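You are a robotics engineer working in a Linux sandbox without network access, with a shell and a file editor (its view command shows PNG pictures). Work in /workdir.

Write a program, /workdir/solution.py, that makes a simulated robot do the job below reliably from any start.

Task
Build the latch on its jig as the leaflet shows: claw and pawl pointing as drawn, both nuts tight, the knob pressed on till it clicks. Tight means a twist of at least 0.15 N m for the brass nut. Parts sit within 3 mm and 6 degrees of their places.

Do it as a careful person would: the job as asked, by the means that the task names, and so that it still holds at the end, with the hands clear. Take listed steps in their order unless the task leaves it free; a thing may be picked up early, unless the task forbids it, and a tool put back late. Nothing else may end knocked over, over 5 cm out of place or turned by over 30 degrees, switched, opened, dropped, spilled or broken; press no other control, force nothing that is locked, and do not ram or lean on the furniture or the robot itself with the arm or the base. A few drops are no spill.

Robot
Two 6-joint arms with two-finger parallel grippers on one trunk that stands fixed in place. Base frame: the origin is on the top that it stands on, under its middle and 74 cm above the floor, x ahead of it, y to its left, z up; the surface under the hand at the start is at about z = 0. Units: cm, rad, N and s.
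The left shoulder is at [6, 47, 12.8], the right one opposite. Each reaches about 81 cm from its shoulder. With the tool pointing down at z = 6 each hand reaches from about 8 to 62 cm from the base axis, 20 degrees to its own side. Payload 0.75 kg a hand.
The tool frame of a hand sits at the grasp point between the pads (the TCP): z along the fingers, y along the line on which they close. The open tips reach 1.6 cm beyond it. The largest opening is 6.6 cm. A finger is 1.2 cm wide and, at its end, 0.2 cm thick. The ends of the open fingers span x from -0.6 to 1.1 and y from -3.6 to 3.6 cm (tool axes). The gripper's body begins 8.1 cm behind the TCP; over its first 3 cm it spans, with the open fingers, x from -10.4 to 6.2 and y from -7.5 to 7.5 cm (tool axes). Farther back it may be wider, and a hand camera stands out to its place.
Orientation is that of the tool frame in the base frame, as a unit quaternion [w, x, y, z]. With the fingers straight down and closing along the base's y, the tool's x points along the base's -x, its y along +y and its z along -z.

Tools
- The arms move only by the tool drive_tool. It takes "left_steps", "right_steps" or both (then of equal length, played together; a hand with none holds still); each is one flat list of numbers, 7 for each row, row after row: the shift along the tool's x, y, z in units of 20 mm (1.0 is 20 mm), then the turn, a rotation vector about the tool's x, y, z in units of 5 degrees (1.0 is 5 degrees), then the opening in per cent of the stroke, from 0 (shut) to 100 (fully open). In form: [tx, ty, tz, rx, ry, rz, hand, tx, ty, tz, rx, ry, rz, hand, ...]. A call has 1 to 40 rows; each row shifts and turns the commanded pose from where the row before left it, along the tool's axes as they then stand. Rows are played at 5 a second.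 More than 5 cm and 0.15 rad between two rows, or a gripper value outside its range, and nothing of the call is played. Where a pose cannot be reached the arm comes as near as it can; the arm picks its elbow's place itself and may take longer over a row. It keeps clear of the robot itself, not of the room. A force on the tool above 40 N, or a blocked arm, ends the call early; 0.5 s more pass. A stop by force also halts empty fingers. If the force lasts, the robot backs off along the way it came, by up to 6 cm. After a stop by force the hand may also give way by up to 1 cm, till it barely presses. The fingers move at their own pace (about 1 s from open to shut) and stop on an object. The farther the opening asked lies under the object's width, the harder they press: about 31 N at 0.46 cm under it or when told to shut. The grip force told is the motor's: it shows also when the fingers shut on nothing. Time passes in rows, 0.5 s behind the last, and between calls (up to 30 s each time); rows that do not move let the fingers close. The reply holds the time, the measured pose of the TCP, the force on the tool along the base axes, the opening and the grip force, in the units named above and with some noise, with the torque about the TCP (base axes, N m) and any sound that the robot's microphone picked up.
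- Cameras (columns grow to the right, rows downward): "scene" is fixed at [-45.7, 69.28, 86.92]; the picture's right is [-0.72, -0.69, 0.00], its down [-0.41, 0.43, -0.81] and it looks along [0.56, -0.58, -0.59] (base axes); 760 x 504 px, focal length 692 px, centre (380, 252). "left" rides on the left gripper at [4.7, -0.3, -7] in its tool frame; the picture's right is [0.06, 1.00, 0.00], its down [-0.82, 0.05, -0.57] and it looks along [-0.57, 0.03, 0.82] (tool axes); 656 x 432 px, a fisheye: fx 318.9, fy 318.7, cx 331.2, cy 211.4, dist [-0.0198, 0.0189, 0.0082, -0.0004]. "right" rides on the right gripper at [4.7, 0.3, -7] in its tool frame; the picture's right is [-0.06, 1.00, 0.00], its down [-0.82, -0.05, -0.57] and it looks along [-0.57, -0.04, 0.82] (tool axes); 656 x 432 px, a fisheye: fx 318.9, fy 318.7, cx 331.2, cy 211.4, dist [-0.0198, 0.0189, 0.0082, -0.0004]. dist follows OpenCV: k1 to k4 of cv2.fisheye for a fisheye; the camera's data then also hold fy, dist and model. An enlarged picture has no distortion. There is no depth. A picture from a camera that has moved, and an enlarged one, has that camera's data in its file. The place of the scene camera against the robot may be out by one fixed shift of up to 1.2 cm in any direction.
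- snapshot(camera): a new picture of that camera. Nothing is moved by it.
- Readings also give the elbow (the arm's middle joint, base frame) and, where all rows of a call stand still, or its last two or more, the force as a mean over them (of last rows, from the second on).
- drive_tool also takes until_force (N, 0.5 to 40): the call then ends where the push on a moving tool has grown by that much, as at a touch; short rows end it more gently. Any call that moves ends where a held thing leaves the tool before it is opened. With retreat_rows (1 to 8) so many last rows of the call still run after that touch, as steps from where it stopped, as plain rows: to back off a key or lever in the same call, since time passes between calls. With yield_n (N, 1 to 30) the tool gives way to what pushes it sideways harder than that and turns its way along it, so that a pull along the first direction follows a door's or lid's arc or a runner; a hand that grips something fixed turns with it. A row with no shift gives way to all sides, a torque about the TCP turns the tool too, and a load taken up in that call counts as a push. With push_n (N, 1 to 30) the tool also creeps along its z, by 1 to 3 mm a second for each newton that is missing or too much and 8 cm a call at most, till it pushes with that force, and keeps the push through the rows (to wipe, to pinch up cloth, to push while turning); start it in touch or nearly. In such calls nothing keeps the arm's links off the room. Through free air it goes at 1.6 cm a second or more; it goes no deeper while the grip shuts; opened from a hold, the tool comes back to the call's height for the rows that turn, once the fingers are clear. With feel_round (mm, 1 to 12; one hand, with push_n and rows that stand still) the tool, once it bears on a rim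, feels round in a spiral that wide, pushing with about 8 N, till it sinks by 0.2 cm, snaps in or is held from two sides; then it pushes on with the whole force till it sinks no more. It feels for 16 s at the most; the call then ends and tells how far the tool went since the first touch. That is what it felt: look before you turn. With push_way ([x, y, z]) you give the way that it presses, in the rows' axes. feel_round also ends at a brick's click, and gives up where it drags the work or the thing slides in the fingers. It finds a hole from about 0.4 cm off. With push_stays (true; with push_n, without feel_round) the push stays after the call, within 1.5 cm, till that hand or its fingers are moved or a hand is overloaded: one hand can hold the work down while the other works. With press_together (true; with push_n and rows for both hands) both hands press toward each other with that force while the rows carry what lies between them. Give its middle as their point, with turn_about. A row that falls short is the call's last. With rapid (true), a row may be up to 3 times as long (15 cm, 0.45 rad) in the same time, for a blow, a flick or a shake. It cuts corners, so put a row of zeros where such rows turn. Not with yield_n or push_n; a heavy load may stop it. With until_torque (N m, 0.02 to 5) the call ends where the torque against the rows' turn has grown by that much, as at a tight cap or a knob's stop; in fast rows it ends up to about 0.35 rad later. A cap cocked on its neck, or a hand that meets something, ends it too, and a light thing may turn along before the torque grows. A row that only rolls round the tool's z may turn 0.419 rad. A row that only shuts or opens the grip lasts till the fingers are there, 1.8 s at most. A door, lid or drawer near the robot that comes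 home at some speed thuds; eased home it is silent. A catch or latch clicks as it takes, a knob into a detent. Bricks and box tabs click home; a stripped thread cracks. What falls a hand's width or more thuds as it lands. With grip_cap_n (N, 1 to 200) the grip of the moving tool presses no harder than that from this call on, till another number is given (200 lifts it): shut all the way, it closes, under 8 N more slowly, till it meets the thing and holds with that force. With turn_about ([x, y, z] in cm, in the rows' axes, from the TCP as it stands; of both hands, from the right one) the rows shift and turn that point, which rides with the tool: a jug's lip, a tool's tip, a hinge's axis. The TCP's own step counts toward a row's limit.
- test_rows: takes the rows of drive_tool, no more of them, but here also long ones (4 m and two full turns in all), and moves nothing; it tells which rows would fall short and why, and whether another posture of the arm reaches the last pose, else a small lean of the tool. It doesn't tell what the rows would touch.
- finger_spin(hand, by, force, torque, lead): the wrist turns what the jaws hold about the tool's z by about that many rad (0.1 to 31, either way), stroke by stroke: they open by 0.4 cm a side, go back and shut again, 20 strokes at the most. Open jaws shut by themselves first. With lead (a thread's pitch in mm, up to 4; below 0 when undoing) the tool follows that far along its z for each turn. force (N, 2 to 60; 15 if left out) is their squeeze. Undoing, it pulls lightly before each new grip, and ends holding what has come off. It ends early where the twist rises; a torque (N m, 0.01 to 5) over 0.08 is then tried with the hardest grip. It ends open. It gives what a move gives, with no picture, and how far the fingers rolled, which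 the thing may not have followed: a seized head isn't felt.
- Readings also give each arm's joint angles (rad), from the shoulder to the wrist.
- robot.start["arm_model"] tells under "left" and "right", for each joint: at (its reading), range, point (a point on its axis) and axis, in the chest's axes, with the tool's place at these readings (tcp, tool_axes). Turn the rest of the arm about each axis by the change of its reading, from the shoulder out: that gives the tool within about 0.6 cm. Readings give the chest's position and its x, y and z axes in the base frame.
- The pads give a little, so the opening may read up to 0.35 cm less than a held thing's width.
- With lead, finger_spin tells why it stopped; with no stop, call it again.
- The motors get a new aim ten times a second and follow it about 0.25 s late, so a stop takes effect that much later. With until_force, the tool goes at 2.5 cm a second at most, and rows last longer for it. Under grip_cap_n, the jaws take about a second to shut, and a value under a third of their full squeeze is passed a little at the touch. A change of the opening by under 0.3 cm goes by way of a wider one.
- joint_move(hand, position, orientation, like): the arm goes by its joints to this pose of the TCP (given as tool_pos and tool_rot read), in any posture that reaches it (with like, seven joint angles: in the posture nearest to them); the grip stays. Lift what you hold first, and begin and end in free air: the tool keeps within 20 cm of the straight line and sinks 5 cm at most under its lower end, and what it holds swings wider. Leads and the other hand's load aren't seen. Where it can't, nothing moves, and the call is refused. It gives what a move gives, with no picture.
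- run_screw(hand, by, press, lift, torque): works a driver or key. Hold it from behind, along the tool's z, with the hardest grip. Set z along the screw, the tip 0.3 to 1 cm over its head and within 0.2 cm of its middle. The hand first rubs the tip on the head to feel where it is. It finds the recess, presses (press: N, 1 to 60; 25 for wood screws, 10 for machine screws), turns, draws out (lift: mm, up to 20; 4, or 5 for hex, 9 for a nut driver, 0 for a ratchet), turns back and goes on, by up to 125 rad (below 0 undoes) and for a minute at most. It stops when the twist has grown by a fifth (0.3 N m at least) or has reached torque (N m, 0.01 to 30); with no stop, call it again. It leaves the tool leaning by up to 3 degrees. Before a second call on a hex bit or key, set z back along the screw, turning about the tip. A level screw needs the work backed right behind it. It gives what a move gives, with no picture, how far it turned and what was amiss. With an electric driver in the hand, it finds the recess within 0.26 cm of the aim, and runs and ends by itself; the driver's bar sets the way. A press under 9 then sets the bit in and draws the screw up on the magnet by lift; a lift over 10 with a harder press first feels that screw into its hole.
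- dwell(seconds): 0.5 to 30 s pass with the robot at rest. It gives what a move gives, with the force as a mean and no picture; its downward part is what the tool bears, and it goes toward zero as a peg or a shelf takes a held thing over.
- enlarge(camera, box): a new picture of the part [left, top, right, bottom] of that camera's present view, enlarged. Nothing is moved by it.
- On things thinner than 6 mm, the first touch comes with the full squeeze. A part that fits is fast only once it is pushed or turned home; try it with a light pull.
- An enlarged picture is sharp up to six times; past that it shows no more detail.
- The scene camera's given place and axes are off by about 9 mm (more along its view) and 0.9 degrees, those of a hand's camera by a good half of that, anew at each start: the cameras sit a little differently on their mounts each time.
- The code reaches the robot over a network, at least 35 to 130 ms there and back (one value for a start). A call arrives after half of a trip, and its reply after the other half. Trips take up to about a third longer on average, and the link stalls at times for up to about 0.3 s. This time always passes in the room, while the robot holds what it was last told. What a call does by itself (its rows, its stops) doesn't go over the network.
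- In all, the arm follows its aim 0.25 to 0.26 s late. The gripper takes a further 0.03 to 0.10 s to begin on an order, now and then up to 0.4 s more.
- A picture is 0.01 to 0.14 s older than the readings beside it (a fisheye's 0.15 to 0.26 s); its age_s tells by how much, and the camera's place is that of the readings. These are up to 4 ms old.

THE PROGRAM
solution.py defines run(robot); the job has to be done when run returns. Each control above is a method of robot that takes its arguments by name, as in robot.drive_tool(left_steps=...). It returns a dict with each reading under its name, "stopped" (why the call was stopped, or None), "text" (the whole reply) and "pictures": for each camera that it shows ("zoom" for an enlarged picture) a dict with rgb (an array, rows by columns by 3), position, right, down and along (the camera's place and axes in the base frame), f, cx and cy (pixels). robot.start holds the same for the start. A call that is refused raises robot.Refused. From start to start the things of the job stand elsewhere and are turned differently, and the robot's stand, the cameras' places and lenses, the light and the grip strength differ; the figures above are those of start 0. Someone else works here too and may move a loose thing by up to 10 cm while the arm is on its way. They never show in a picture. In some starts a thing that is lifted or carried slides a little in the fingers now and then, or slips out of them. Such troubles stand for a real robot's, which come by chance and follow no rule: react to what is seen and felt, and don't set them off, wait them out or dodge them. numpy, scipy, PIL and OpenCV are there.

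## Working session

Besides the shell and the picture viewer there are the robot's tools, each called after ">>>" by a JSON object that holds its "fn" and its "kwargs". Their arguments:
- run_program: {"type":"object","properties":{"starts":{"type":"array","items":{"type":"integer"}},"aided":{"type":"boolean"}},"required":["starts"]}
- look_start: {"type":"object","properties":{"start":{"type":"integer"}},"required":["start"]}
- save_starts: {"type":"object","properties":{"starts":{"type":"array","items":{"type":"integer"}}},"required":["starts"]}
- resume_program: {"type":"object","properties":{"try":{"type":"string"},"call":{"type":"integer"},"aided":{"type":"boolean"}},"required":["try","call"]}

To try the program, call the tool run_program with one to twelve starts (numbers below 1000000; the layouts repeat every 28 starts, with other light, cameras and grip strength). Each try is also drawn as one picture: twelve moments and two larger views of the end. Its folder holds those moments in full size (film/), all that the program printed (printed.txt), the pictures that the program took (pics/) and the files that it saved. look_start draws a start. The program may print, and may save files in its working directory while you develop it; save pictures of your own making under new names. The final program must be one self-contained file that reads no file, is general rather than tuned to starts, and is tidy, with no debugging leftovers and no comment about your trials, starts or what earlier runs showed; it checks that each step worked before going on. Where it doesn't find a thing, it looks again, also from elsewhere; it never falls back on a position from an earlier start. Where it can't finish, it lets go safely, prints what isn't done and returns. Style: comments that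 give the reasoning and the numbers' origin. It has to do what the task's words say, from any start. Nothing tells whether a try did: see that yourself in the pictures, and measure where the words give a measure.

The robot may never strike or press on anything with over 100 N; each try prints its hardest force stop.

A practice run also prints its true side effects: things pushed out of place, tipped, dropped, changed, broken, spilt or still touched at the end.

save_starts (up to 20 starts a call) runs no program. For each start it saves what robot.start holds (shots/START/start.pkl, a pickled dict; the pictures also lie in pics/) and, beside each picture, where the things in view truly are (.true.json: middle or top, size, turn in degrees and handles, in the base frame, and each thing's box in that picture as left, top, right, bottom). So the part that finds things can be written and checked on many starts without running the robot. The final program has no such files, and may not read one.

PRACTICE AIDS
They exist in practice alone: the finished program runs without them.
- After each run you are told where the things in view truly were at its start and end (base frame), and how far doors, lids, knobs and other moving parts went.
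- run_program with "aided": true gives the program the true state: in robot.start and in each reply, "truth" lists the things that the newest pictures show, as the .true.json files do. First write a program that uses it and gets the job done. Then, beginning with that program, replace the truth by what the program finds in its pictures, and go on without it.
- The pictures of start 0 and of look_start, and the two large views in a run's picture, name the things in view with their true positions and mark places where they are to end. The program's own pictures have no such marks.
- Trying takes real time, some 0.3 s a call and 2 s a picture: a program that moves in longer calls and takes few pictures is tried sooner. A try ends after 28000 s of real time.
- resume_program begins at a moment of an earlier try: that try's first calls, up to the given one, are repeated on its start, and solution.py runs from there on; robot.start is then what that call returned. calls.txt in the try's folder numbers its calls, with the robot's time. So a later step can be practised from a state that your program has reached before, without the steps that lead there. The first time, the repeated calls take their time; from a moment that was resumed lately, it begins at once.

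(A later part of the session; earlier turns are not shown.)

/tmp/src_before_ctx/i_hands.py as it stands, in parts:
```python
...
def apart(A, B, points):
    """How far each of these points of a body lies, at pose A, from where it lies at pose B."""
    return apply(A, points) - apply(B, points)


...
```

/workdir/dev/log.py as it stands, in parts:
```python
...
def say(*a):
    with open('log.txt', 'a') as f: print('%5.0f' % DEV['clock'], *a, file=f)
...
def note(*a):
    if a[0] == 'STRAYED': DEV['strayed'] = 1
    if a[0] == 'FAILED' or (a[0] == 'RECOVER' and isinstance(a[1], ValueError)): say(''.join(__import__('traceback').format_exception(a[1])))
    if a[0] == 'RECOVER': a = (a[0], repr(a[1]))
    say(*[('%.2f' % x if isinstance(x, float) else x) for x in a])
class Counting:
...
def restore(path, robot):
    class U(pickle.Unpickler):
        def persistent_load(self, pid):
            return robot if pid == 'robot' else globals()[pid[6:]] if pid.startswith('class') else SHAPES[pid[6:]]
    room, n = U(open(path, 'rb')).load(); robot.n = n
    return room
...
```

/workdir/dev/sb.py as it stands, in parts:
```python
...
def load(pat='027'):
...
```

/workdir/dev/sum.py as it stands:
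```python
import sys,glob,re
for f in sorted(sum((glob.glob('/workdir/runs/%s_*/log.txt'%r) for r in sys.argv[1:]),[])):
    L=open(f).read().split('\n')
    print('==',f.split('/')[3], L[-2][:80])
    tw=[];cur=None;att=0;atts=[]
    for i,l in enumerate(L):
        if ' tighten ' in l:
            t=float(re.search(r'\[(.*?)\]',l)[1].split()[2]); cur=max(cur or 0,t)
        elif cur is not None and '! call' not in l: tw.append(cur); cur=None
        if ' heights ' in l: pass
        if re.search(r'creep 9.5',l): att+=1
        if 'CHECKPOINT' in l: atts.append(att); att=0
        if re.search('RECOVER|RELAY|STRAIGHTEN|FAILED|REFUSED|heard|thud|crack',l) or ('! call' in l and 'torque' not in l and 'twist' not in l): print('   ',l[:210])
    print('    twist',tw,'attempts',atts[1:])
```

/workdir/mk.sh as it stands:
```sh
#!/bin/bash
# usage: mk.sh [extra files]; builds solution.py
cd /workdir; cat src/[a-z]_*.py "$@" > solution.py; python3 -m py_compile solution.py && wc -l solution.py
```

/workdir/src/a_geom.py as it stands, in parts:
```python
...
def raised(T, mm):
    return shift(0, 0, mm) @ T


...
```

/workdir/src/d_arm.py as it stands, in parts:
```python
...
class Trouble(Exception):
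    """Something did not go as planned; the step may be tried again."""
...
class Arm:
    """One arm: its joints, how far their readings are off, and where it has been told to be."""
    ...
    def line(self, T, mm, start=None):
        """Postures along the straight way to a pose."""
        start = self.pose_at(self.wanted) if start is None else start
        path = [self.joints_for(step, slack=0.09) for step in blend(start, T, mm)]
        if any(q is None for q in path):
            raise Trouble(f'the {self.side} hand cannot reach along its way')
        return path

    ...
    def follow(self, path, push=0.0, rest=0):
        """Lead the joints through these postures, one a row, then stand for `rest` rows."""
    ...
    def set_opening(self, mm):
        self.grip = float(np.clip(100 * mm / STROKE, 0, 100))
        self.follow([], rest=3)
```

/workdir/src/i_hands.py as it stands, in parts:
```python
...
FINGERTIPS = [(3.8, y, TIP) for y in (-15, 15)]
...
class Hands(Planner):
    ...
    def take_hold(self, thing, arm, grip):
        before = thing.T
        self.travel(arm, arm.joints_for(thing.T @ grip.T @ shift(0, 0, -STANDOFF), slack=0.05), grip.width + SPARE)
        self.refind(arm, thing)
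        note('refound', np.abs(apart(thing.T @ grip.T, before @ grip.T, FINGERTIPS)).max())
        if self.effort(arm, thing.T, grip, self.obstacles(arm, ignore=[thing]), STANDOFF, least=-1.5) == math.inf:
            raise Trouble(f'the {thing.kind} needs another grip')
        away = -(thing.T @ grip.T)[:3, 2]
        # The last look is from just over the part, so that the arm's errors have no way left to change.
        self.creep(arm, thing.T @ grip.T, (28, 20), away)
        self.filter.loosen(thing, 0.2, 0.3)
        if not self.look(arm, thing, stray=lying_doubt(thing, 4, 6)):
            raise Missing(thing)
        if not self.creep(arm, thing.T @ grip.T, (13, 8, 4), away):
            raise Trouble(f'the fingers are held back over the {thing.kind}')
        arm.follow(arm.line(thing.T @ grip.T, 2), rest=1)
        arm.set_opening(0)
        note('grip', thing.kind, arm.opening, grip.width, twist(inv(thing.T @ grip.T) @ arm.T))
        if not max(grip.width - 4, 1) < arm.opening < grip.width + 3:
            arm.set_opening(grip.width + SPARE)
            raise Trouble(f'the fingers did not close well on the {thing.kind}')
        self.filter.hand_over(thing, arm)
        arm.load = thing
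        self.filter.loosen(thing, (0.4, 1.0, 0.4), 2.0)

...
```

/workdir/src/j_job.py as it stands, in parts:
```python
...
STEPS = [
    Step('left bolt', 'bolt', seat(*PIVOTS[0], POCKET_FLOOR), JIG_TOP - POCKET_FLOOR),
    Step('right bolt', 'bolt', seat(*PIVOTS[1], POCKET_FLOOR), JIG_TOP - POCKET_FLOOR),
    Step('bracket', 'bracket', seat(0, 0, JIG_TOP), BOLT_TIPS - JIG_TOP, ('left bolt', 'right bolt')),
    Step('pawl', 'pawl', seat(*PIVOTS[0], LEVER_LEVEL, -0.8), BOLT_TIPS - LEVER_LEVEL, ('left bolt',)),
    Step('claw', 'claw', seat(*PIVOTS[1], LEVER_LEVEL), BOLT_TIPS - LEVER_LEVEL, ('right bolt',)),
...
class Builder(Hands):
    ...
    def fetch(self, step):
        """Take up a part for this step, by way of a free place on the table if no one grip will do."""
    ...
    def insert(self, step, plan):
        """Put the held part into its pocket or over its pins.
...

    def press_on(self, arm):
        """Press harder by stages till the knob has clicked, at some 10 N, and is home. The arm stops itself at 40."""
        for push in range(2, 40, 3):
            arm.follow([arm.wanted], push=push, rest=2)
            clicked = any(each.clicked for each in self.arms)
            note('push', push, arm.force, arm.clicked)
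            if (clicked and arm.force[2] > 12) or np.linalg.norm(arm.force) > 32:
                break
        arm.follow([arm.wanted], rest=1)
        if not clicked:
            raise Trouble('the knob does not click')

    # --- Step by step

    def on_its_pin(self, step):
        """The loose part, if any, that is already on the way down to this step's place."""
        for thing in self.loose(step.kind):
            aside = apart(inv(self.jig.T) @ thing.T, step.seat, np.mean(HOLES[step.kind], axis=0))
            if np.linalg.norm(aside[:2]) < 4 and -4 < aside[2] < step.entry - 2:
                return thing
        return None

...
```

```bash
cd /workdir; python3 dev/sum.py 035 | cut -c1-260; grep -h "LEAFLET" runs/035*/log.txt; grep -H "LEVER\|STRAIGHTEN\|slackened" runs/035*/log.txt | sed 's/runs.035_//; s/.log.txt//' | awk '{printf "%s ", $0} NR%4==0 {print ""}'; cat runs/035*/printed.txt
```

```text
== 035_start212  1186 END wall 1730 cpu 233
      640 RELAY left nut right 0.67 0.00 [130.  50.   0.] 0.01 0.00
     1171   ! call 666 drive_tool None | left joints allow a turn about the tool's z of: [2.094, -3.84] / heard: snap
    twist [0.41, 0.42] attempts [3, 5, 1, 1, 3, 2, 2, 1, 1]
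== 035_start213  1233 END wall 1885 cpu 287
      367 RECOVER Trouble('the bracket does not sit right')
     1121 RECOVER Trouble('the knob does not click')
     1148 RECOVER Trouble('the knob does not click')
     1152   ! call 656 drive_tool None | left joints allow a turn about the tool's z of: [0.524, -5.411] / heard: pop
     1217   ! call 712 drive_tool None | left joints allow a turn about the tool's z of: [4.014, -2.094] / heard: snap
    twist [0.3, 0.44] attempts [3, 3, 2, 2, 1, 1, 1, 1, 3]
== 035_start214  1097 END wall 1653 cpu 225
      782 RELAY right nut left 2.56 0.25 [205.   0.   0.] 0.01 0.00
     1008   ! call 563 drive_tool None | right hand out of reach, approached as far as the arm can: row 1 (row 1: the arm can't take that pose from this posture; short by 0.0 cm and 0.052 rad) / right joints allow 
     1081   ! call 605 drive_tool None | right joints allow a turn about the tool's z of: [5.585, -0.349] / heard: snap
    twist [0.29, 0.38] attempts [4, 1, 2, 1, 1, 1, 1, 2, 2]
== 035_start215  1198 END wall 1894 cpu 269
      363 RELAY bracket left 1.46 0.11 [150.26 196.55   0.  ] 5.41 0.00
      480 RECOVER Missing('the pawl is lost from sight')
     1182   ! call 758 drive_tool None | right joints allow a turn about the tool's z of: [5.411, -0.524] / heard: snap
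    twist [0.4, 0.43] attempts [6, 4, 1, 2, 1, 1, 1, 2, 3]
== 035_start216  1243 END wall 2023 cpu 344
      100 RELAY claw right 3.22 0.25 [128.5 107.6   0. ] 0.00 0.00
      483 RELAY pawl right 1.06 0.00 [ 132.97 -115.98    0.  ] 0.00 0.00
     1228   ! call 774 drive_tool None | right joints allow a turn about the tool's z of: [3.142, -2.793] / heard: snap
    twist [0.33, 0.34] attempts [4, 4, 2, 1, 1, 1, 1, 1, 2]
== 035_start217   980 END wall 1587 cpu 224
      900   ! call 545 drive_tool None | right hand out of reach, approached as far as the arm can: row 1 (row 1: the arm can't take that pose from this posture; short by 0.0 cm and 0.052 rad) / right joints allow 
      966   ! call 584 drive_tool None | right joints allow a turn about the tool's z of: [3.142, -2.793] / heard: snap
    twist [0.31, 0.41] attempts [3, 3, 1, 2, 1, 1, 1, 1, 1]
== 035_start218  1213 END wall 1938 cpu 272
      350 RELAY pawl right 1.28 0.00 [127.03  15.98   0.  ] 0.02 0.00
     1195   ! call 767 drive_tool None | right joints allow a turn about the tool's z of: [5.76, -0.175] / heard: snap
    twist [0.39, 0.4] attempts [1, 4, 2, 1, 2, 3, 1, 1, 4]
== 035_start219  1204 END wall 1806 cpu 241
      236 RELAY bracket left 3.26 0.00 [175.26  -3.45   0.  ] 11.18 0.00
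      776 RELAY right nut left 0.68 0.00 [205.   0.   0.] 0.01 0.00
     1186   ! call 728 drive_tool None | right joints allow a turn about the tool's z of: [5.411, -0.524] / heard: snap
    twist [0.35, 0.31] attempts [1, 2, 2, 1, 1, 1, 2, 1, 2]
== 035_start220  1551 END wall 2418 cpu 450
      277 RECOVER Trouble('the left bolt does not sit right')
      619 STRAIGHTEN pawl 9.25
     1120 STRAIGHTEN pawl -4.83
     1528   ! call 814 drive_tool None | left joints allow a turn about the tool's z of: [0.873, -5.061] / heard: snap
    twist [0.33, 0.36, 0.32] attempts [6, 3, 1, 3, 2, 1, 3, 1, 5]
== 035_start221  1219 END wall 1811 cpu 227
      809 RELAY right nut left 1.18 0.11 [205.   0.   0.] 0.01 0.00
     1202   ! call 756 drive_tool None | right joints allow a turn about the tool's z of: [5.76, -0.349] / heard: snap
    twist [0.4, 0.35] attempts [1, 11, 1, 2, 1, 1, 1, 1, 1]
== 035_start222  1394 END wall 2092 cpu 324
      319 RELAY bracket left 1.32 0.11 [125.26 221.55   0.  ] 3.51 0.00
      343   ! call 288 drive_tool stopped in row 1 (left hand): the force on the tool passed its limit at 52 N (the readings are from after the stop); the commanded pose is now the measured one | left joints allow 
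      343 RECOVER Stopped('stopped in row 1 (left hand): the force on the tool passed its limit at 52 N (the readings are from after the stop); the commanded pose is now the measured one')
      355 RELAY bracket left 3.92 2.25 [125.26 221.55   0.  ] 1.57 0.00
      384   ! call 359 drive_tool stopped in row 10 (left hand): the held thing left the tool; the commanded pose is now the measured one | left joints allow a turn about the tool's z of: [0.873, -5.061] / stops so
      384 RECOVER Missing('the bracket is lost from sight')
      398 RELAY bracket left 3.06 1.78 [125.26 221.55   0.  ] 0.00 0.00
     1378   ! call 1026 drive_tool None | left joints allow a turn about the tool's z of: [3.665, -2.269] / heard: snap / stops so far: 1, the hardest at 52 N
    twist [0.32, 0.4] attempts [7, 1, 2, 2, 1, 1, 2, 3, 1]
== 035_start223  1053 END wall 1630 cpu 220
     1036   ! call 563 drive_tool None | right joints allow a turn about the tool's z of: [5.585, -0.349] / heard: snap
    twist [0.28, 0.3] attempts [7, 2, 1, 1, 1, 1, 1, 1, 1]
   57 LEAFLET 0.99 0.83 [  2.69 141.42   0.6 ]
   54 LEAFLET 0.99 0.84 [ 11.13 145.92  -0.05]
   49 LEAFLET 0.98 0.82 [  0.95 146.88   0.01]
   60 LEAFLET 0.99 0.82 [-40.94 139.13   0.9 ]
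   48 LEAFLET 0.99 0.89 [ -2.88 134.07   0.44]
   47 LEAFLET 0.99 0.89 [ 10.18 103.     0.69]
   57 LEAFLET 0.99 0.77 [ 31.52 124.94   1.99]
   52 LEAFLET 0.98 0.86 [-0.18 92.14 -0.87]
   55 LEAFLET 0.97 0.76 [-43.42 138.24   1.93]
   52 LEAFLET 0.99 0.86 [ -1.68 145.54   0.69]
   55 LEAFLET 0.99 0.81 [ 46.01 140.98  -0.54]
   54 LEAFLET 0.99 0.75 [ 21.7  149.11   0.92]
start212:  894 LEVER pawl -2.43 start212: 1115 LEVER claw -0.67 start213:  872 LEVER pawl 1.94 start213: 1066 LEVER claw 1.23 
start214:  772 LEVER pawl 1.45 start214: 1017 LEVER claw -0.73 start215:  895 LEVER pawl 2.25 start215: 1110 LEVER claw -1.18 
start216:  966 LEVER pawl -0.30 start216: 1148 LEVER claw -1.76 start217:  720 LEVER pawl -0.34 start217:  910 LEVER claw -0.86 
start218:  924 LEVER pawl 0.81 start218: 1105 LEVER claw 0.19 start219:  766 LEVER pawl 0.39 start219: 1118 LEVER claw -0.20 
start220:  619 STRAIGHTEN pawl 9.25 start220: 1075 LEVER pawl -4.83 start220: 1116 slackened [-0.2  -0.11 -0.02] [ 6.8 -8.1  0.6] 19.00 start220: 1120 STRAIGHTEN pawl -4.83 
start220: 1218 LEVER pawl 0.30 start220: 1422 LEVER claw -0.83 start221:  793 LEVER pawl 0.79 start221: 1145 LEVER claw -0.71 
start222:  970 LEVER pawl 0.41 start222: 1320 LEVER claw -0.24 start223:  776 LEVER pawl 0.33 start223:  968 LEVER claw -2.35 
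```

```bash
cd /workdir; awk '$1>=1085 && $1<=1233' runs/035_start213/log.txt | grep -v "creep\|miss " | cut -c1-210
```

```text
 1087   v90 l knob ok sup 0.94 shown 1.00 sur 1 [ 0.18 -0.08  0.28] [-0.05 -0.01 -0.01] post 0.93 
 1094 grip knob 16.70 18.00 [-0.96  0.47  0.61  0.   -0.    0.  ]
 1097   v91 l knob ok sup 0.94 shown 0.79 sur 0 [ 0.26  0.43 -0.01] [ 0.1  -0.26 -0.05] post 0.94 
 1097 load knob 16.70 [0.2  0.43 0.08] [-0.27 -0.04  0.05]
 1100   v92 l jig ok sup 0.88 shown 0.37 sur 0 [-0.44 -0.01  0.11] [-0.01  0.13  0.02] post 0.87 
 1100   v92 l pawl ok sup 0.63 shown 0.28 sur 0 [-0.11 -0.17 -0.07] [ 0.01 -0.02 -0.03] post 0.59 
 1100   v92 l knob ok sup 0.91 shown 0.80 sur 3 [-0.2  -0.08  0.38] [-0.13 -0.07  0.12] post 0.93 
 1100 load knob 16.70 [-0.17 -0.11 -0.12] [-0.1  -0.1  -0.13]
 1103   v93 l jig ok sup 0.85 shown 0.36 sur 0 [ 0.06 -0.11  0.02] [0.01 0.05 0.  ] post 0.88 
 1103   v93 l pawl NO sup 0.46 shown 0.32 sur 1 [-0.02  0.31  0.22] [-0.08 -0.01 -0.07]  
 1103   v93 l knob ok sup 0.92 shown 0.80 sur 2 [ 0.04 -0.09  0.39] [ 0.21 -0.06  0.09] post 0.92 
 1103 load knob 16.70 [-0.14  0.05 -0.13] [-0.01  0.21 -0.1 ]
 1108 down 11.80 [ 0.16  0.48 -1.21] [ 1.9 -2.1  1.1]
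 1110 down 9.80 [-0.44  0.49 -0.71] [ 1.7 -1.4  1.3]
 1111 down 7.30 [-0.45  0.47  1.2 ] [ 0.8 -0.3  2.3]
 1112 down 4.30 [-0.41  0.49  2.79] [-0.6 -0.4  2.5]
 1113 down 0.00 [-0.22  0.11  0.82] [-1.1  1.4  4.5]
 1113   v94 l jig ok sup 0.87 shown 0.35 sur 0 [0.14 0.1  0.  ] [-0.03  0.01 -0.  ] post 0.87 
 1113   v94 l knob ok sup 0.92 shown 0.82 sur 0 [-0.07  0.15 -0.08] [-0.07 -0.03 -0.04] post 0.92 
 1113 load knob 16.70 [ 0.12 -0.11  0.09] [-0.05 -0.05  0.04]
 1113 heights [0.78]
 1113 before release [-0.61 -0.83  0.78  0.05  0.05 44.76]
 1115 push 2 [-0.3  1.2 12.6] False
 1116 push 5 [-4.   6.7 15.5] False
 1118 push 8 [-3.4  4.4 22.5] False
 1119 push 11 [-0.9  2.8 31.5] False
 1120 push 14 [ 2.  -1.7 36.9] False
 1121 RECOVER Trouble('the knob does not click')
 1130   v95 l knob ok sup 0.89 shown 1.00 sur 0 [-0.46 -0.41  0.27] [ 0.01  0.03 -0.21] post 0.89 
 1130 refound 0.55
 1135   v96 l knob ok sup 0.95 shown 1.00 sur 0 [ 0.18 -0.15  0.24] [ 0.    0.02 -0.08] post 0.94 
 1141 grip knob 16.80 18.00 [ 0.07  0.08 -0.55  0.    0.   -0.  ]
 1141 before release [-0.74 -1.47 -0.35 -0.12  0.17 44.96]
 1143 push 2 [-4.6  4.7 10.2] False
 1144 push 5 [-0.3  0.1 19.9] False
 1145 push 8 [-1.   2.4 25.5] False
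 1146 push 11 [-2.   3.7 26.4] False
 1147 push 14 [ 0.9 -0.2 33.7] False
 1148 RECOVER Trouble('the knob does not click')
 1152   ! call 656 drive_tool None | left joints allow a turn about the tool's z of: [0.524, -5.411] / heard: pop
 1161 STRAYED knob 0.48 0.94
 1161   v97 l knob ok sup 0.94 shown 0.79 sur 4 [-2.98  0.89 12.3 ] [ 0.19  1.6  -0.89] post 0.94 
 1161 load knob 15.30 [  3.04   0.11 -12.05] [0.21 1.6  0.88]
 1173   v98 l knob ok sup 0.92 shown 1.00 sur 1 [-0.15 -1.37  0.44] [ 0.06 -0.07 -0.02] post 0.93 
 1173 PLAN knob left 0.55 0.00 0.08
 1179   v99 l knob ok sup 0.88 shown 1.00 sur 0 [-0.12  0.08  0.3 ] [ 0.02 -0.03 -0.  ] post 0.87 
 1179 refound 0.07
 1184   v100 l knob ok sup 0.95 shown 1.00 sur 0 [-0.13 -0.03  0.29] [ 0.01 -0.09 -0.01] post 0.94 
 1191 grip knob 16.70 18.00 [ 0.76  0.14  0.13 -0.   -0.    0.  ]
 1193   v101 l knob ok sup 0.95 shown 0.77 sur 0 [ 0.01  0.28 -0.04] [ 0.02 -0.02 -0.27] post 0.94 
 1193 load knob 16.70 [0.12 0.25 0.07] [-0.03 -0.01  0.27]
 1197   v102 l jig ok sup 0.92 shown 0.25 sur 2 [-0.6   0.26 -0.97] [0.06 0.13 0.06] post 0.86 
 1197   v102 l pawl ok sup 0.79 shown 0.29 sur 1 [-0.04  0.16  0.52] [-0.28 -0.14  0.2 ] post 0.78 
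 1197   v102 l knob ok sup 0.93 shown 0.76 sur 1 [-0.22  0.15  0.01] [-0.08  0.19 -0.11] post 0.93 
 1197 load knob 16.70 [0.02 0.1  0.27] [0.07 0.2  0.07]
 1200   v103 l jig ok sup 0.89 shown 0.24 sur 0 [ 0.07 -0.08 -0.3 ] [ 0.02  0.04 -0.02] post 0.90 
 1200   v103 l pawl ok sup 0.74 shown 0.22 sur 0 [ 0.09 -0.04 -0.16] [-0.09 -0.25  0.01] post 0.75 
 1200   v103 l knob ok sup 0.92 shown 0.78 sur 0 [-0.   -0.13  0.05] [0.07 0.03 0.01] post 0.92 
 1200 load knob 16.70 [-0.03 -0.09  0.04] [-0.06  0.03  0.  ]
 1208   v104 l jig ok sup 0.89 shown 0.22 sur 3 [-0.14  0.07 -0.38] [0.   0.03 0.02] post 0.89 
 1208   v104 l pawl ok sup 0.79 shown 0.26 sur 1 [-0.07  0.15  0.11] [-0.06  0.09 -0.02] post 0.72 
 1208   v104 l knob ok sup 0.91 shown 0.76 sur 1 [-0.11  0.13  0.24] [ 0.    0.16 -0.13] post 0.91 
 1208 load knob 16.70 [-0.01  0.1   0.01] [-0.01  0.16  0.13]
 1212 down 11.80 [-0.22  0.79 -0.24] [ 0.8 -1.8  1.3]
 1213 down 9.80 [-0.7   0.11 -0.53] [0.2 0.6 3.2]
 1214 down 7.30 [-0.28 -0.18  0.28] [ 0.2 -0.7  2.4]
 1216 down 4.30 [-0.74 -0.18  0.57] [ 0.  -0.1  2.1]
 1217   ! call 712 drive_tool None | left joints allow a turn about the tool's z of: [4.014, -2.094] / heard: snap
 1217 down 0.00 [-0.34 -0.14 -0.1 ] [0.4 0.6 6. ]
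 1217   v105 l jig ok sup 0.94 shown 0.19 sur 4 [ 0.05 -0.41 -0.39] [-0.16  0.05  0.11] post 0.89 
 1217   v105 l knob ok sup 0.93 shown 0.78 sur 0 [-0.41 -0.13  0.3 ] [ 0.12 -0.11 -0.01] post 0.92 
 1217 load knob 16.70 [ 0.22 -0.11  0.03] [-0.12 -0.11 -0.  ]
 1217 heights [-0.04]
 1217 before release [  -0.5    -1.     -0.04   -0.07    0.27 -105.15]
 1219 push 2 [ 1.2 -1.3 13. ] True
 1223   v106 l jig ok sup 0.91 shown 0.22 sur 1 [ 0.26 -0.1  -0.2 ] [-0.08 -0.03 -0.  ] post 0.87 
 1223   v106 l knob ok sup 0.81 shown 1.00 sur 1 [-0.78 -0.02  0.83] [ 0.34 -0.39 -0.27] post 0.80 
 1223 INSPECT knob [-0.59 -1.04] [0.5] 0.52 0.00
 1223 CHECKPOINT knob call 718 wall 1880 cpu 287 rss 208 MB
 1233 END wall 1885 cpu 287
```

```bash
cd /workdir; awk '$1>=315 && $1<=425' runs/035_start222/log.txt | cut -c1-200; echo; awk '$1>=345 && $1<=395' runs/035_start213/log.txt | grep -v "creep\|miss " | cut -c1-200
```

```text
  319 RELAY bracket left 1.32 0.11 [125.26 221.55   0.  ] 3.51 0.00
  330   v37 l bracket ok sup 0.86 shown 0.78 sur 1 [-1.38 -1.78 -3.5 ] [ 1.75 -0.28  0.72] post 0.87 
  330 refound 2.42
  336 creep 28 [-1.37  0.99  0.33]
  338 creep 20 [-1.57 -0.58 -0.27]
  338   v38 l bracket ok sup 0.91 shown 0.76 sur 2 [-0.52  0.02  0.08] [ 0.25  0.19 -0.23] post 0.91 
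  339 creep 13 [-0.68 -0.03 -2.73]
  340 creep 8 [-0.27 -0.35 -1.11]
  341 creep 4 [-0.53  0.56 -0.5 ]
  343   ! call 288 drive_tool stopped in row 1 (left hand): the force on the tool passed its limit at 52 N (the readings are from after the stop); the commanded pose is now the measured one | left joi
  343 RECOVER Stopped('stopped in row 1 (left hand): the force on the tool passed its limit at 52 N (the readings are from after the stop); the commanded pose is now the measured one')
  355 RELAY bracket left 3.92 2.25 [125.26 221.55   0.  ] 1.57 0.00
  366   v39 l bracket ok sup 0.91 shown 0.91 sur 3 [0.74 3.37 2.36] [1.66 0.04 0.18] post 0.89 
  366 refound 4.10
  369 creep 28 [ 0.89  1.33 -0.57]
  370 creep 20 [-0.34  0.52 -0.92]
  370   v40 l bracket ok sup 0.92 shown 0.90 sur 0 [ 0.06 -0.01  0.23] [ 0.02 -0.02 -0.02] post 0.92 
  371 creep 13 [ 0.64  0.22 -0.05]
  372 creep 8 [ 0.16  0.52 -0.09]
  374 creep 4 [ 1.59  0.45 -0.6 ]
  376 grip bracket 2.40 2.40 [-0.75  0.72  0.57  0.   -0.   -0.  ]
  379   v41 l bracket ok sup 0.89 shown 0.82 sur 1 [ 0.13 -0.72  0.71] [-0.2  -0.28 -0.07] post 0.88 
  379 load bracket 2.40 [-0.22  0.93 -0.34] [-0.27  0.13  0.19]
  384   ! call 359 drive_tool stopped in row 10 (left hand): the held thing left the tool; the commanded pose is now the measured one | left joints allow a turn about the tool's z of: [0.873, -5.061] 
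  384 RECOVER Missing('the bracket is lost from sight')
  392   v42 l jig ok sup 0.94 shown 0.57 sur 2 [ 1.01 -1.39 -1.49] [-0.05 -0.07 -0.01] post 0.90 
  392 patch bracket 0.00 6.00 0.92 1.00
  392   v42 l bracket ok sup 0.92 shown 1.00 sur 0 [-0.03  0.18 -0.57] [-0.43  0.41  0.03] post 0.92 
  398   v43 l bracket ok sup 0.90 shown 1.00 sur 2 [-1.1  -0.27 -0.55] [ 0.75 -0.14 -0.12] post 0.90 
  398 RELAY bracket left 3.06 1.78 [125.26 221.55   0.  ] 0.00 0.00
  418   v44 l bracket ok sup 0.94 shown 0.63 sur 1 [-0.89  0.86  0.14] [ 0.13  0.28 -0.13] post 0.94 
  418 refound 0.78
  421 creep 28 [0.86 0.65 0.63]
  422 creep 20 [-0.01 -1.31  0.53]
  422   v45 l bracket ok sup 0.94 shown 0.65 sur 1 [-0.08  0.04  0.26] [ 0.06  0.17 -0.07] post 0.95 
  423 creep 13 [ 0.   -0.42 -0.02]
  424 creep 8 [ 0.22 -0.47  0.36]

  345 down 21.10 [ 0.06 -1.83  1.55] [-0.6  1.1  0.1]
  345   v37 l jig ok sup 0.87 shown 0.33 sur 4 [ 0.02 -0.25  0.62] [-0.03 -0.08 -0.1 ] post 0.83 
  345   v37 l bracket ok sup 0.88 shown 0.68 sur 0 [0.24 0.04 0.01] [ 0.05  0.15 -0.01] post 0.86 
  345 load bracket 2.30 [-0.04 -0.17 -0.1 ] [-0.15 -0.04 -0.06]
  345 heights [22.22 22.54]
  350 down 15.82 [ 0.92 -1.19  0.93] [ 0.6 -0.4  0.4]
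  351 down 10.55 [-0.02 -1.1   1.75] [ 0.7 -1.1  0.6]
  353 down 5.27 [ 1.   -1.99  5.05] [-0.2  1.2  4.8]
  354   v38 l jig ok sup 0.91 shown 0.37 sur 1 [ 0.02 -0.12  0.4 ] [ 0.02 -0.11  0.01] post 0.87 
  354   v38 l bracket ok sup 0.91 shown 0.69 sur 4 [-0.44  0.2   0.91] [-0.62  0.78 -0.22] post 0.88 
  354 load bracket 2.40 [ 0.08  0.74 -0.74] [-0.87  0.5   0.12]
  354 heights [11.92 12.8 ]
  354 before release [ 1.21 -0.1  12.36 -0.94 -0.83 -0.33]
  358   v39 l jig ok sup 0.74 shown 0.35 sur 0 [-0.14  0.06 -0.05] [0.03 0.03 0.05] post 0.74 
  358 STRAYED bracket 0.77 0.89
  358   v39 l bracket ok sup 0.89 shown 0.80 sur 2 [-0.85  0.07  7.61] [-7.24 -0.67 -0.42] post 0.89 
  358 INSPECT bracket [ 0.9  -0.95] [ 3.7  12.36] 7.27 -0.79
  367   v40 l jig ok sup 0.85 shown 0.55 sur 2 [0.44 0.67 0.42] [ 0.06 -0.08  0.08] post 0.86 
  367   v40 l bracket ok sup 0.89 shown 0.96 sur 0 [ 0.36 -0.07 -0.37] [-0.3   0.6  -0.22] post 0.89 
  367 INSPECT bracket [ 1.06 -0.81] [ 3.12 12.1 ] 7.56 -0.99
  367 RECOVER Trouble('the bracket does not sit right')
  367 PLAN bracket left 1.92 0.44 0.06
  375   v41 l bracket ok sup 0.92 shown 0.76 sur 0 [ 0.01 -0.01  0.71] [ 0.13 -0.61  0.26] post 0.92 
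  375 refound 1.37
  381   v42 l bracket ok sup 0.91 shown 0.75 sur 1 [-0.4  -0.23 -0.34] [-0.02  0.    0.07] post 0.90 
  387 grip bracket 2.70 2.40 [-0.71 -1.28  0.78 -0.    0.    0.  ]
  390   v43 l bracket ok sup 0.90 shown 0.72 sur 1 [ 0.15  0.43 -0.  ] [ 0.19  1.08 -0.22] post 0.90 
  390 load bracket 2.70 [-0.36 -0.1  -0.23] [-1.04 -0.18 -0.36]
  392   v44 l jig ok sup 0.87 shown 0.34 sur 1 [-0.46  0.49 -0.4 ] [ 0.07 -0.02 -0.05] post 0.85 
  392   v44 l bracket ok sup 0.89 shown 0.71 sur 0 [-0.14  0.04 -0.1 ] [ 0.01 -0.11  0.15] post 0.90 
  392 load bracket 2.70 [-0.02  0.04  0.02] [ 0.13  0.04 -0.08]
```

```bash
cd /workdir; grep -h " push " runs/03[2-5]*/log.txt | awk '{print $3, $(NF-1), $NF}' | tr -d ']' | awk '{printf "%s:%s%s ", $1,$2,($3=="True"?"T":"f")} END {print ""}'; python3 - <<'E'
import pickle,sys
sys.path.insert(0,'/workdir')
import numpy as np
np.set_printoptions(precision=1,suppress=True,linewidth=200)
for run,a,b in (('035_start222',336,356),('035_start213',1108,1153)):
  for m in pickle.load(open(f'runs/{run}/moves.pkl','rb')):
    if a<=m[1]<=b: print(m[0][0],'%.1f'%m[1],m[2],m[3],m[14],'F',m[10],'open %.1f'%m[11],'tcp',m[16], 'q-w', (m[6]-m[5])*1000)
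  print()
E
sed -n 284,292p runs/035_start222/calls.txt; python3 - <<'E'
import cv2,numpy as np
ims=[cv2.resize(cv2.imread(f'/workdir/runs/035_start222/v{n:03d}.jpg'),(620,620)) for n in (37,38,39)]
cv2.imwrite('/workdir/view/a.png',np.hstack(ims))
E
```

```text
2:2.6f 5:9.1T 2:13.2T 2:8.5T 2:7.6T 2:9.8T 2:13.1T 2:13.1T 2:11.8T 2:9.1T 2:9.7T 2:12.9T 2:12.7T 2:6.1T 5:18.9T 2:12.6f 5:15.5f 8:22.5f 11:31.5f 14:36.9f 2:10.2f 5:19.9f 8:25.5f 11:26.4f 14:33.7f 2:Truef 2:7.5T 5:13.8T 2:2.5T 5:14.3T 2:7.7T 5:16.7T 2:8.4T 5:17.4T 2:4.6f 5:11.2T 8:17.3T 2:8.1T 5:15.5T 2:10.9T 5:16.8T 2:12.2T 2:12.2T 2:13.7T 
l 336.1 5 1 creep F [1.6 1.3 3.1] open 14.5 tcp [197.3 302.9  39.5] q-w [-3.4 -7.5  4.8 -0.1  4.5  4.6]
l 337.6 3 1 creep F [0.1 1.6 2.4] open 14.5 tcp [197.  297.6  31.9] q-w [13.6 -4.5  2.7 -7.9 -6.9 14.6]
l 338.9 2 1 creep F [-1.6  1.4  2.4] open 14.5 tcp [197.7 295.   23.4] q-w [ 5.9 11.6  1.6  3.8 -9.7 -0.8]
l 340.0 2 1 creep F [0.8 1.2 2.6] open 14.5 tcp [198.1 292.4  20.5] q-w [ 3.4  4.9  1.2  5.5 -5.7 -0.6]
l 341.2 2 1 creep F [-0.2  1.3  2. ] open 14.5 tcp [197.9 291.5  17.6] q-w [-2.4  2.7 -0.7 -3.2  4.2  3.6]
l 342.5 3 1 take_hold F [-9.4 19.3 30. ] open 15.3 tcp [198.  291.1  17.5] q-w [-14.1 -17.9   3.   -9.9  17.1   4.5]
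l 343.3 0 3 set_opening F [ 0.8 -3.8  1. ] open 12.8 tcp [197.8 290.9  17.1] q-w [0. 0. 0. 0. 0. 0.]
l 345.4 0 3 set_opening F [-0.4 -3.2  3.4] open 24.5 tcp [200.4 289.2  19.4] q-w [ -6.7  -3.2  -3.1  18.9   1.5 -20.8]
l 348.7 8 2 back_off F [-0.6  0.6 -4. ] open 25.2 tcp [201.8 290.4  59.8] q-w [-2.1 -4.9  0.5 -9.1 -3.8  6.8]
l 355.2 15 2 travel F [-4.2 -0.9 -2.1] open 25.2 tcp [346.8 477.1 193.2] q-w [ -9.7  -6.8   4.6   4.2   6.1 -18.6]

l 1108.4 1 1 lower F [ 1.9 -2.1  1.1] open 16.7 tcp [352.6  74.8  80.1] q-w [-1.2 -1.7  7.   1.  -7.6 -6. ]
l 1109.6 2 1 lower F [ 1.7 -1.4  1.3] open 16.7 tcp [352.   74.9  78.6] q-w [-0.2 -3.4  8.2  1.  -7.1 -4.7]
l 1110.8 2 1 lower F [ 0.8 -0.3  2.3] open 16.7 tcp [352.   74.9  78.1] q-w [-1.1 -5.2  4.7  3.  -1.8 -5.9]
l 1112.0 2 1 lower F [-0.6 -0.4  2.5] open 16.7 tcp [352.   74.9  76.6] q-w [-0.2 -8.2  4.3  0.8 -0.3 -4.2]
l 1113.3 3 1 lower F [-1.1  1.4  4.5] open 16.7 tcp [352.3  74.4  70.4] q-w [ 0.8 -0.2 -2.4 -1.3  4.5 -2.1]
l 1115.2 1 2 press_on F [-0.3  1.2 12.6] open 16.7 tcp [352.1  74.9  69.7] q-w [ 0.3  0.3 -0.8 -1.2  4.4 -2.5]
l 1116.3 1 2 press_on F [-4.   6.7 15.5] open 16.7 tcp [352.1  74.9  69.7] q-w [ 0.3  0.3 -0.8 -1.2  4.4 -2.5]
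l 1117.5 1 2 press_on F [-3.4  4.4 22.5] open 16.7 tcp [352.1  74.9  69.7] q-w [ 0.3  0.3 -0.8 -1.2  4.4 -2.5]
l 1118.7 1 2 press_on F [-0.9  2.8 31.5] open 16.7 tcp [352.1  74.9  69.6] q-w [ 0.3  0.4 -0.7 -1.2  4.2  0.3]
l 1119.8 1 2 press_on F [ 2.  -1.7 36.9] open 16.7 tcp [352.1  74.9  69.2] q-w [-0.5  0.9 -0.1  0.9  3.2  3.3]
l 1120.8 1 1 press_on F [-2.   2.4  8.1] open 16.7 tcp [352.1  75.   69.2] q-w [-0.6  0.6  0.3  0.9  3.1  4.4]
l 1122.2 0 3 set_opening F [0.1 1.3 2.1] open 29.9 tcp [352.5  73.9  68.5] q-w [ 0.1  1.   2.1  0.6 -5.2 -0.2]
l 1125.8 9 2 back_off F [ 0.5 -1.  -3.6] open 29.9 tcp [351.4  73.  107. ] q-w [ 4.7  0.1  5.2 -4.7 -7.1 -5.6]
l 1130.0 14 2 travel F [ 3.1 -3.7 -2.2] open 29.9 tcp [347.7  81.5 113.7] q-w [ 4.2 -4.7 12.  -5.9 -5.9  1.6]
l 1133.3 5 1 creep F [ 1.  -1.2  2.9] open 29.9 tcp [348.8  79.4  98.5] q-w [ 3.  -4.1  4.9 -4.1 -8.6 -5.8]
l 1134.7 3 1 creep F [ 0.1 -0.1  1.5] open 29.9 tcp [348.3  79.   90.7] q-w [ 3.  -0.1 -2.3 -1.3  0.1 -5.5]
l 1136.3 2 1 creep F [-0.3 -0.8  2.9] open 29.9 tcp [348.1  78.9  84.1] q-w [ 4.3  0.  -3.8 -3.2  2.9 -3.4]
l 1137.5 2 1 creep F [-0.8  1.3  2.3] open 29.9 tcp [347.8  79.9  77.2] q-w [ 2.9 -0.5  3.6 -1.9 -2.5  2.2]
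l 1138.6 2 1 creep F [-0.2 -1.   2.2] open 29.9 tcp [348.5  79.7  73.5] q-w [ 2.   1.2 -0.4 -2.  -0.3  1.8]
l 1140.0 3 1 take_hold F [ 0.3 -1.5  2. ] open 29.9 tcp [349.2  79.8  71.1] q-w [ 1.  -1.2 -2.  -2.3  0.9  3.3]
l 1141.4 0 3 set_opening F [ 0.5 -0.4  5.7] open 16.8 tcp [349.   80.1  70.5] q-w [ 1.  -1.8  1.2 -2.3 -1.6  3.4]
l 1142.6 1 2 press_on F [-4.6  4.7 10.2] open 16.8 tcp [349.   80.2  70.6] q-w [-0.3 -2.2  1.7  0.6 -2.  -0.7]
l 1143.7 1 2 press_on F [-0.3  0.1 19.9] open 16.8 tcp [349.   80.1  70.5] q-w [-0.2 -1.8  1.4  0.6 -2.1 -0.6]
l 1144.9 1 2 press_on F [-1.   2.4 25.5] open 16.8 tcp [349.   80.1  70.4] q-w [-1.5 -2.1  2.1  3.5 -2.7 -2.7]
l 1146.1 1 2 press_on F [-2.   3.7 26.4] open 16.7 tcp [349.   80.1  70.4] q-w [-2.  -3.1  3.7  4.9 -4.9 -3.6]
l 1147.3 1 2 press_on F [ 0.9 -0.2 33.7] open 16.9 tcp [349.1  80.3  68.8] q-w [ -1.7  -2.4   8.2   3.3 -11.4  -4.5]
l 1148.2 1 1 press_on F [ 1.2 -1.3 -5.9] open 15.4 tcp [346.4  80.7  58.6] q-w [ 1.4 18.7  8.3  5.5 -8.4  2.3]
l 1151.6 8 2 back_off F [ 1.5 -1.4 -3.8] open 15.3 tcp [345.9  81.5  96.4] q-w [-1.9  0.6  6.6  4.5 -4.4 -0.4]

284 338.9 s drive_tool
285 340.0 s drive_tool
286 341.2 s drive_tool
287 342.5 s drive_tool
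288 343.3 s drive_tool
289 344.0 s joint_move
290 345.4 s drive_tool
291 346.2 s joint_move
292 348.7 s drive_tool
```

View /workdir/view/a.png

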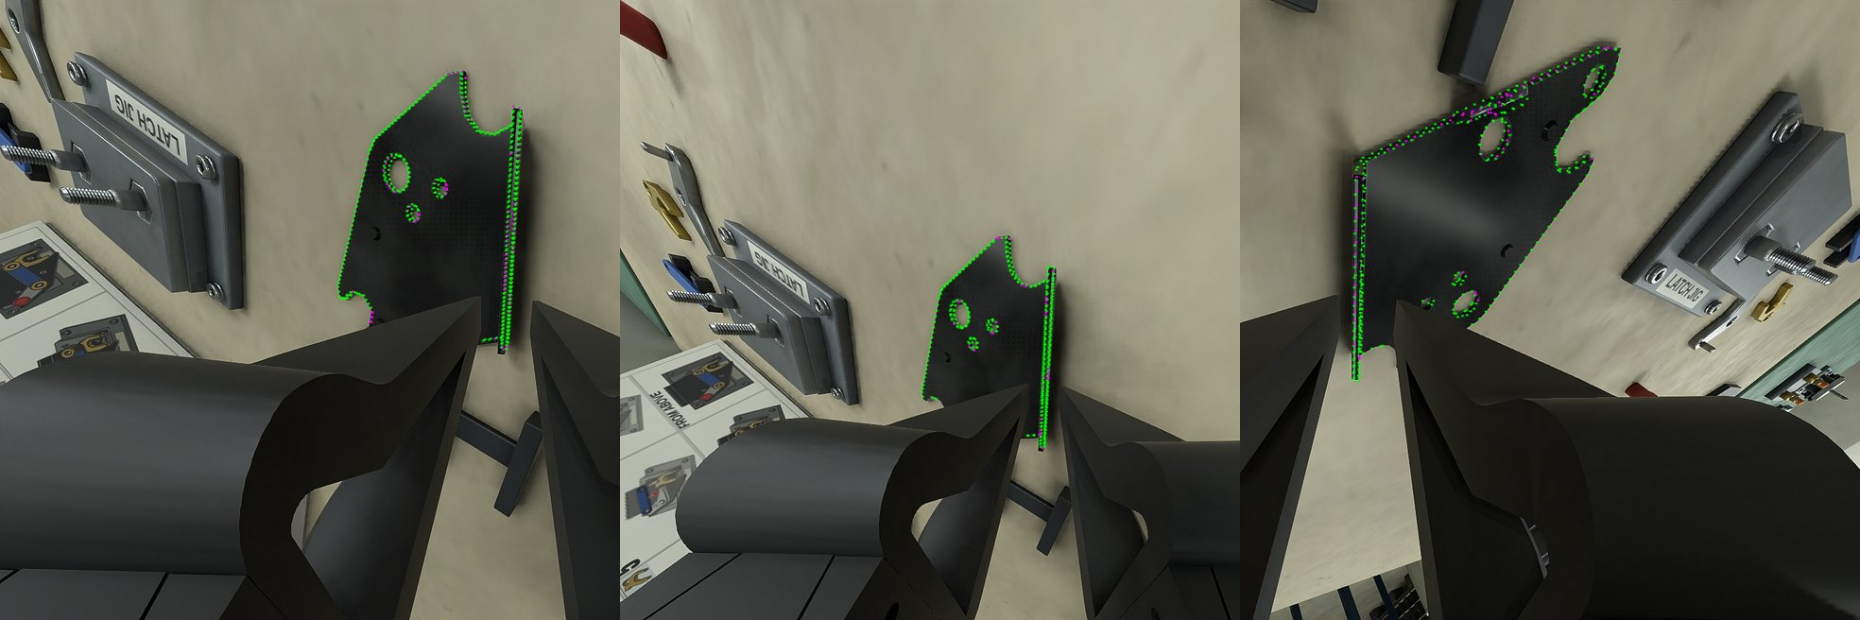

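```bash
cd /workdir; python3 - <<'E'
import pickle,glob,collections
import numpy as np
np.set_printoptions(precision=0,suppress=True,linewidth=200)
by=collections.defaultdict(list)
for p in glob.glob('runs/03[25]*/moves.pkl'):
    for m in pickle.load(open(p,'rb')):
        by[m[14]].append((np.linalg.norm(m[10]),m[10][2],p.split('/')[1][9:],round(m[1]),m[12]))
for k,v in by.items():
    f=np.array([x[0] for x in v]); z=np.array([x[1] for x in v])
    print(k,len(v),'|F| pct',np.percentile(f,[50,90,99]),'Fz pct',np.percentile(z,[50,90,99]),[(round(x[0]),round(x[1]),*x[2:]) for x in sorted(v,key=lambda x:-x[0])[:6]])
E
```

```text
travel 1238 |F| pct [ 6. 10. 14.] Fz pct [1. 3. 3.] [(17, 3, '200', 1227, None), (17, 3, '200', 1353, None), (17, 1, '218', 545, 'claw'), (16, 3, '200', 1606, None), (15, -3, '200', 1696, None), (15, -4, '204', 563, 'bracket')]
set_opening 1834 |F| pct [ 4.  8. 12.] Fz pct [ 2.  6. 10.] [(17, 16, '220', 542, None), (17, 17, '200', 370, None), (15, 15, '217', 342, None), (15, 14, '210', 476, None), (14, 11, '201', 901, None), (14, -4, '200', 1401, None)]
creep 5444 |F| pct [ 3.  8. 13.] Fz pct [2. 3. 4.] [(19, -2, '204', 566, 'bracket'), (18, 0, '218', 1165, 'knob'), (17, 0, '218', 1174, 'knob'), (16, -1, '201', 372, 'pawl'), (16, 0, '218', 571, 'claw'), (16, 0, '218', 1175, 'knob')]
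take_hold 267 |F| pct [ 3.  9. 14.] Fz pct [ 2.  7. 14.] [(37, 30, '222', 342, None), (17, 16, '200', 369, None), (15, 14, '213', 470, None), (14, 14, '208', 479, None), (12, -2, '221', 316, None), (11, 10, '212', 410, None)]
pick 242 |F| pct [5. 6. 7.] Fz pct [-4. -3. -3.] [(8, -8, '206', 310, 'bracket'), (7, -7, '209', 345, 'bracket'), (7, -7, '222', 473, 'bracket'), (7, -7, '215', 389, 'bracket'), (7, -7, '207', 362, 'bracket'), (7, -7, '215', 428, 'bracket')]
insert 244 |F| pct [ 4.  7. 13.] Fz pct [-4. -2. -0.] [(15, -1, '221', 237, 'bolt'), (14, -1, '219', 356, 'bracket'), (13, 0, '214', 1063, 'knob'), (13, -1, '221', 252, 'bolt'), (12, 0, '221', 265, 'bolt'), (12, -2, '221', 277, 'bolt')]
lower 1689 |F| pct [ 3.  7. 14.] Fz pct [ 2.  4. 12.] [(19, 17, '215', 205, 'bolt'), (17, 16, '215', 156, 'bolt'), (16, 16, '223', 215, 'bolt'), (16, 14, '223', 170, 'bolt'), (15, 15, '208', 179, 'bolt'), (15, 3, '201', 784, 'nut')]
back_out 262 |F| pct [ 4.  8. 13.] Fz pct [-4. -2. -0.] [(15, 0, '218', 1201, None), (14, -1, '221', 356, None), (13, -2, '207', 330, None), (13, -1, '218', 720, None), (13, -2, '221', 292, None), (13, -1, '200', 1256, None)]
grip_anew 1022 |F| pct [ 4.  7. 13.] Fz pct [-3. -1.  1.] [(15, 0, '200', 643, None), (15, 0, '210', 1247, None), (14, 1, '209', 1100, None), (14, 0, '200', 611, None), (13, 0, '220', 1366, None), (13, 0, '209', 993, None)]
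screw_on 433 |F| pct [ 4.  8. 11.] Fz pct [2. 7. 9.] [(12, 8, '212', 966, None), (12, 9, '220', 1319, None), (12, 4, '212', 980, None), (11, 11, '209', 1054, None), (11, 8, '209', 1138, None), (11, 8, '220', 1011, None)]
tighten 348 |F| pct [ 5.  9. 12.] Fz pct [3. 7. 9.] [(15, 7, '201', 932, None), (15, 7, '201', 933, None), (13, 6, '210', 1271, None), (12, 8, '210', 1266, None), (12, 8, '209', 1211, None), (12, 7, '200', 918, None)]
slacken 1 |F| pct [11. 11. 11.] Fz pct [1. 1. 1.] [(11, 1, '220', 1116, None)]
press_on 70 |F| pct [10. 20. 35.] Fz pct [ 9. 19. 35.] [(37, 37, '213', 1120, 'knob'), (34, 34, '213', 1147, 'knob'), (32, 32, '213', 1119, 'knob'), (27, 26, '213', 1146, 'knob'), (26, 26, '213', 1145, 'knob'), (23, 22, '213', 1118, 'knob')]
back_off 19 |F| pct [4. 4. 5.] Fz pct [-4. -3. -3.] [(5, -5, '210', 676, None), (5, -5, '211', 294, 'bolt'), (4, -4, '213', 1152, 'knob'), (4, -4, '207', 478, None), (4, -4, '215', 492, None), (4, -4, '210', 1347, None)]
set_down 19 |F| pct [ 6.  9. 10.] Fz pct [ 5.  8. 10.] [(10, 10, '216', 549, 'pawl'), (9, 9, '210', 815, 'nut'), (8, 8, '202', 441, 'claw'), (8, 8, '211', 310, 'bolt'), (7, 7, '207', 374, 'bracket'), (7, 7, '203', 772, 'nut')]
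straighten 18 |F| pct [15. 17. 18.] Fz pct [-2.  1.  2.] [(18, -2, '200', 1208, 'knob'), (18, -2, '200', 1463, 'knob'), (17, -4, '200', 1334, 'knob'), (17, -3, '200', 1804, 'knob'), (16, -1, '200', 1543, 'knob'), (16, -2, '200', 1121, 'knob')]
```

```bash
cd /workdir; python3 - <<'E'
p='src/i_hands.py'; s=open(p).read()
s=s.replace('''        arm.follow(arm.line(thing.T @ grip.T, 2), rest=1)
        arm.set_opening(0)
''','''        arm.follow(arm.line(thing.T @ grip.T, 2), rest=1)
        if arm.force[2] > 15:  # the fingertips bear on something, and would jam as they close
            arm.follow(arm.line(raised(arm.T, 1), 4), rest=1)
        arm.set_opening(0)
''')
open(p,'w').write(s)
p='src/j_job.py'; s=open(p).read()
old=s[s.index('    def press_on'):s.index('    # --- Step by step')]
new='''    def press_on(self, arm):
        """Press harder by stages till the knob has clicked, at some 10 N, and is home. At 30 N the pads would slip."""
        for push in range(2, 30, 2):
            arm.follow([arm.wanted], push=push, rest=2)
            clicked = any(each.clicked for each in self.arms)
            note('push', push, arm.force, arm.clicked)
            if arm.force[2] > (12 if clicked else 20) or np.linalg.norm(arm.force) > 28:
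                break
        arm.follow([arm.wanted], rest=1)
        if not clicked:  # the microphone can miss a click; a light pull tells whether the knob is fast
            home = arm.T
            arm.follow(arm.line(raised(home, 6), 2), rest=2)
            rise = apart(arm.T, home, FINGERTIPS)[:, 2].mean()
            note('pull', rise, arm.force)
            arm.follow(arm.line(home, 2), rest=1)
            if rise > 2.5:
                raise Trouble('the knob does not click')

'''
s=s.replace(old,new)
s=s.replace("if np.linalg.norm(aside[:2]) < 4 and -4 < aside[2] < step.entry - 2:","if np.linalg.norm(aside[:2]) < 4 and aside[2] < step.entry - 2:")
open(p,'w').write(s)
E
grep CHECKPOINT runs/035_start213/log.txt runs/035_start216/log.txt | grep "right nut"
cat > dev/r3.py <<'E'

def run(robot):
    import traceback, re
    r = Counting(robot)
    n = re.findall(r'start(\d+)', os.getcwd())[-1]
    b = restore('/workdir/runs/035_start%s/cp_right_nut.pkl' % n, r)
    try:
        step = STEPS[8]
        plan = b.fetch(step); arm = plan.arm
        b.insert(step, plan)
        for a in b.arms: a.clicked = False
        _read = Arm.read
        def read(self, reply): _read(self, reply); self.clicked = False
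        Arm.read = read
        b.press_on(arm)
        home = arm.T
        for mm in range(2, 26, 2):
            arm.follow(arm.line(raised(home, mm), 2), rest=2)
            say('PULL', mm, apart(arm.T, home, FINGERTIPS).mean(0), arm.force, arm.opening)
        say('loose now')
        arm.follow(arm.line(raised(home, 5), 2), rest=2)
        home = arm.T
        arm.follow(arm.line(raised(home, 6), 2), rest=2)
        say('FREE', apart(arm.T, home, FINGERTIPS).mean(0), arm.force)
    except Exception as e:
        say(traceback.format_exc()); print(repr(e))
E
./mk.sh dev/log.py dev/r3.py
```

```text
runs/035_start213/log.txt: 1066 CHECKPOINT right nut call 601 wall 1687 cpu 262 rss 208 MB
runs/035_start216/log.txt: 1148 CHECKPOINT right nut call 729 wall 1923 cpu 327 rss 211 MB
2394 solution.py
```

>>> {"fn": "resume_program", "kwargs": {"try": "035_start213", "call": 601, "aided": false}}

```text
start 213: the program ran to its end; ended at 1148 s after 47 calls; force stops 0; side effects: lt knob is still touched; picture: runs/036_start213/film.png
truly, at the start (base frame, cm): latch bracket middle [15.9, 25.5, 1.1], turned 113.0 degrees; pivot bolt middle [11.0, -6.7, 1.8], turned -78.0 degrees; pivot bolt middle [17.1, -8.9, 1.8], turned 75.0 degrees; forked claw middle [31.7, 17.8, 0.4], turned 145.0 degrees; latch pawl middle [5.8, -22.9, 1.0], turned -91.0 degrees; cover strap middle [28.9, -14.3, 1.4], turned -78.0 degrees; brass nut middle [37.4, -29.9, 0.8], turned -176.0 degrees; brass nut middle [22.1, 6.4, 0.8], turned 159.0 degrees; release knob middle [25.9, 13.6, 1.3], turned -3.0 degrees; leaflet middle [57.4, 1.5, 13.3], turned -89.0 degrees; bracket rest middle [33.0, 30.0, 0.6], turned -90.0 degrees; strap rest middle [28.9, -14.3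, 0.6], turned -78.0 degrees
truly, at the end (base frame, cm): latch bracket middle [33.4, 3.1, 4.1], turned -90.0 degrees; pivot bolt middle [33.3, -0.7, 4.0], turned -151.0 degrees; pivot bolt middle [32.6, 6.1, 4.0], turned -34.0 degrees; forked claw middle [31.6, -0.5, 3.7], turned -90.0 degrees; latch pawl middle [33.9, 5.2, 4.3], turned -88.0 degrees; cover strap middle [33.0, 2.7, 4.3], turned -83.0 degrees; brass nut middle [35.9, 0.9, 4.1], turned -163.0 degrees; brass nut middle [32.6, 6.1, 5.3], turned 44.0 degrees; release knob middle [35.3, 8.0, 6.1], turned -48.0 degrees; leaflet middle [57.4, 1.5, 13.3], turned -89.0 degrees; bracket rest middle [33.0, 30.0, 0.6], turned -90.0 degrees; strap rest middle [28.9, -14.4, 0.6], turned -78.0 degrees
```

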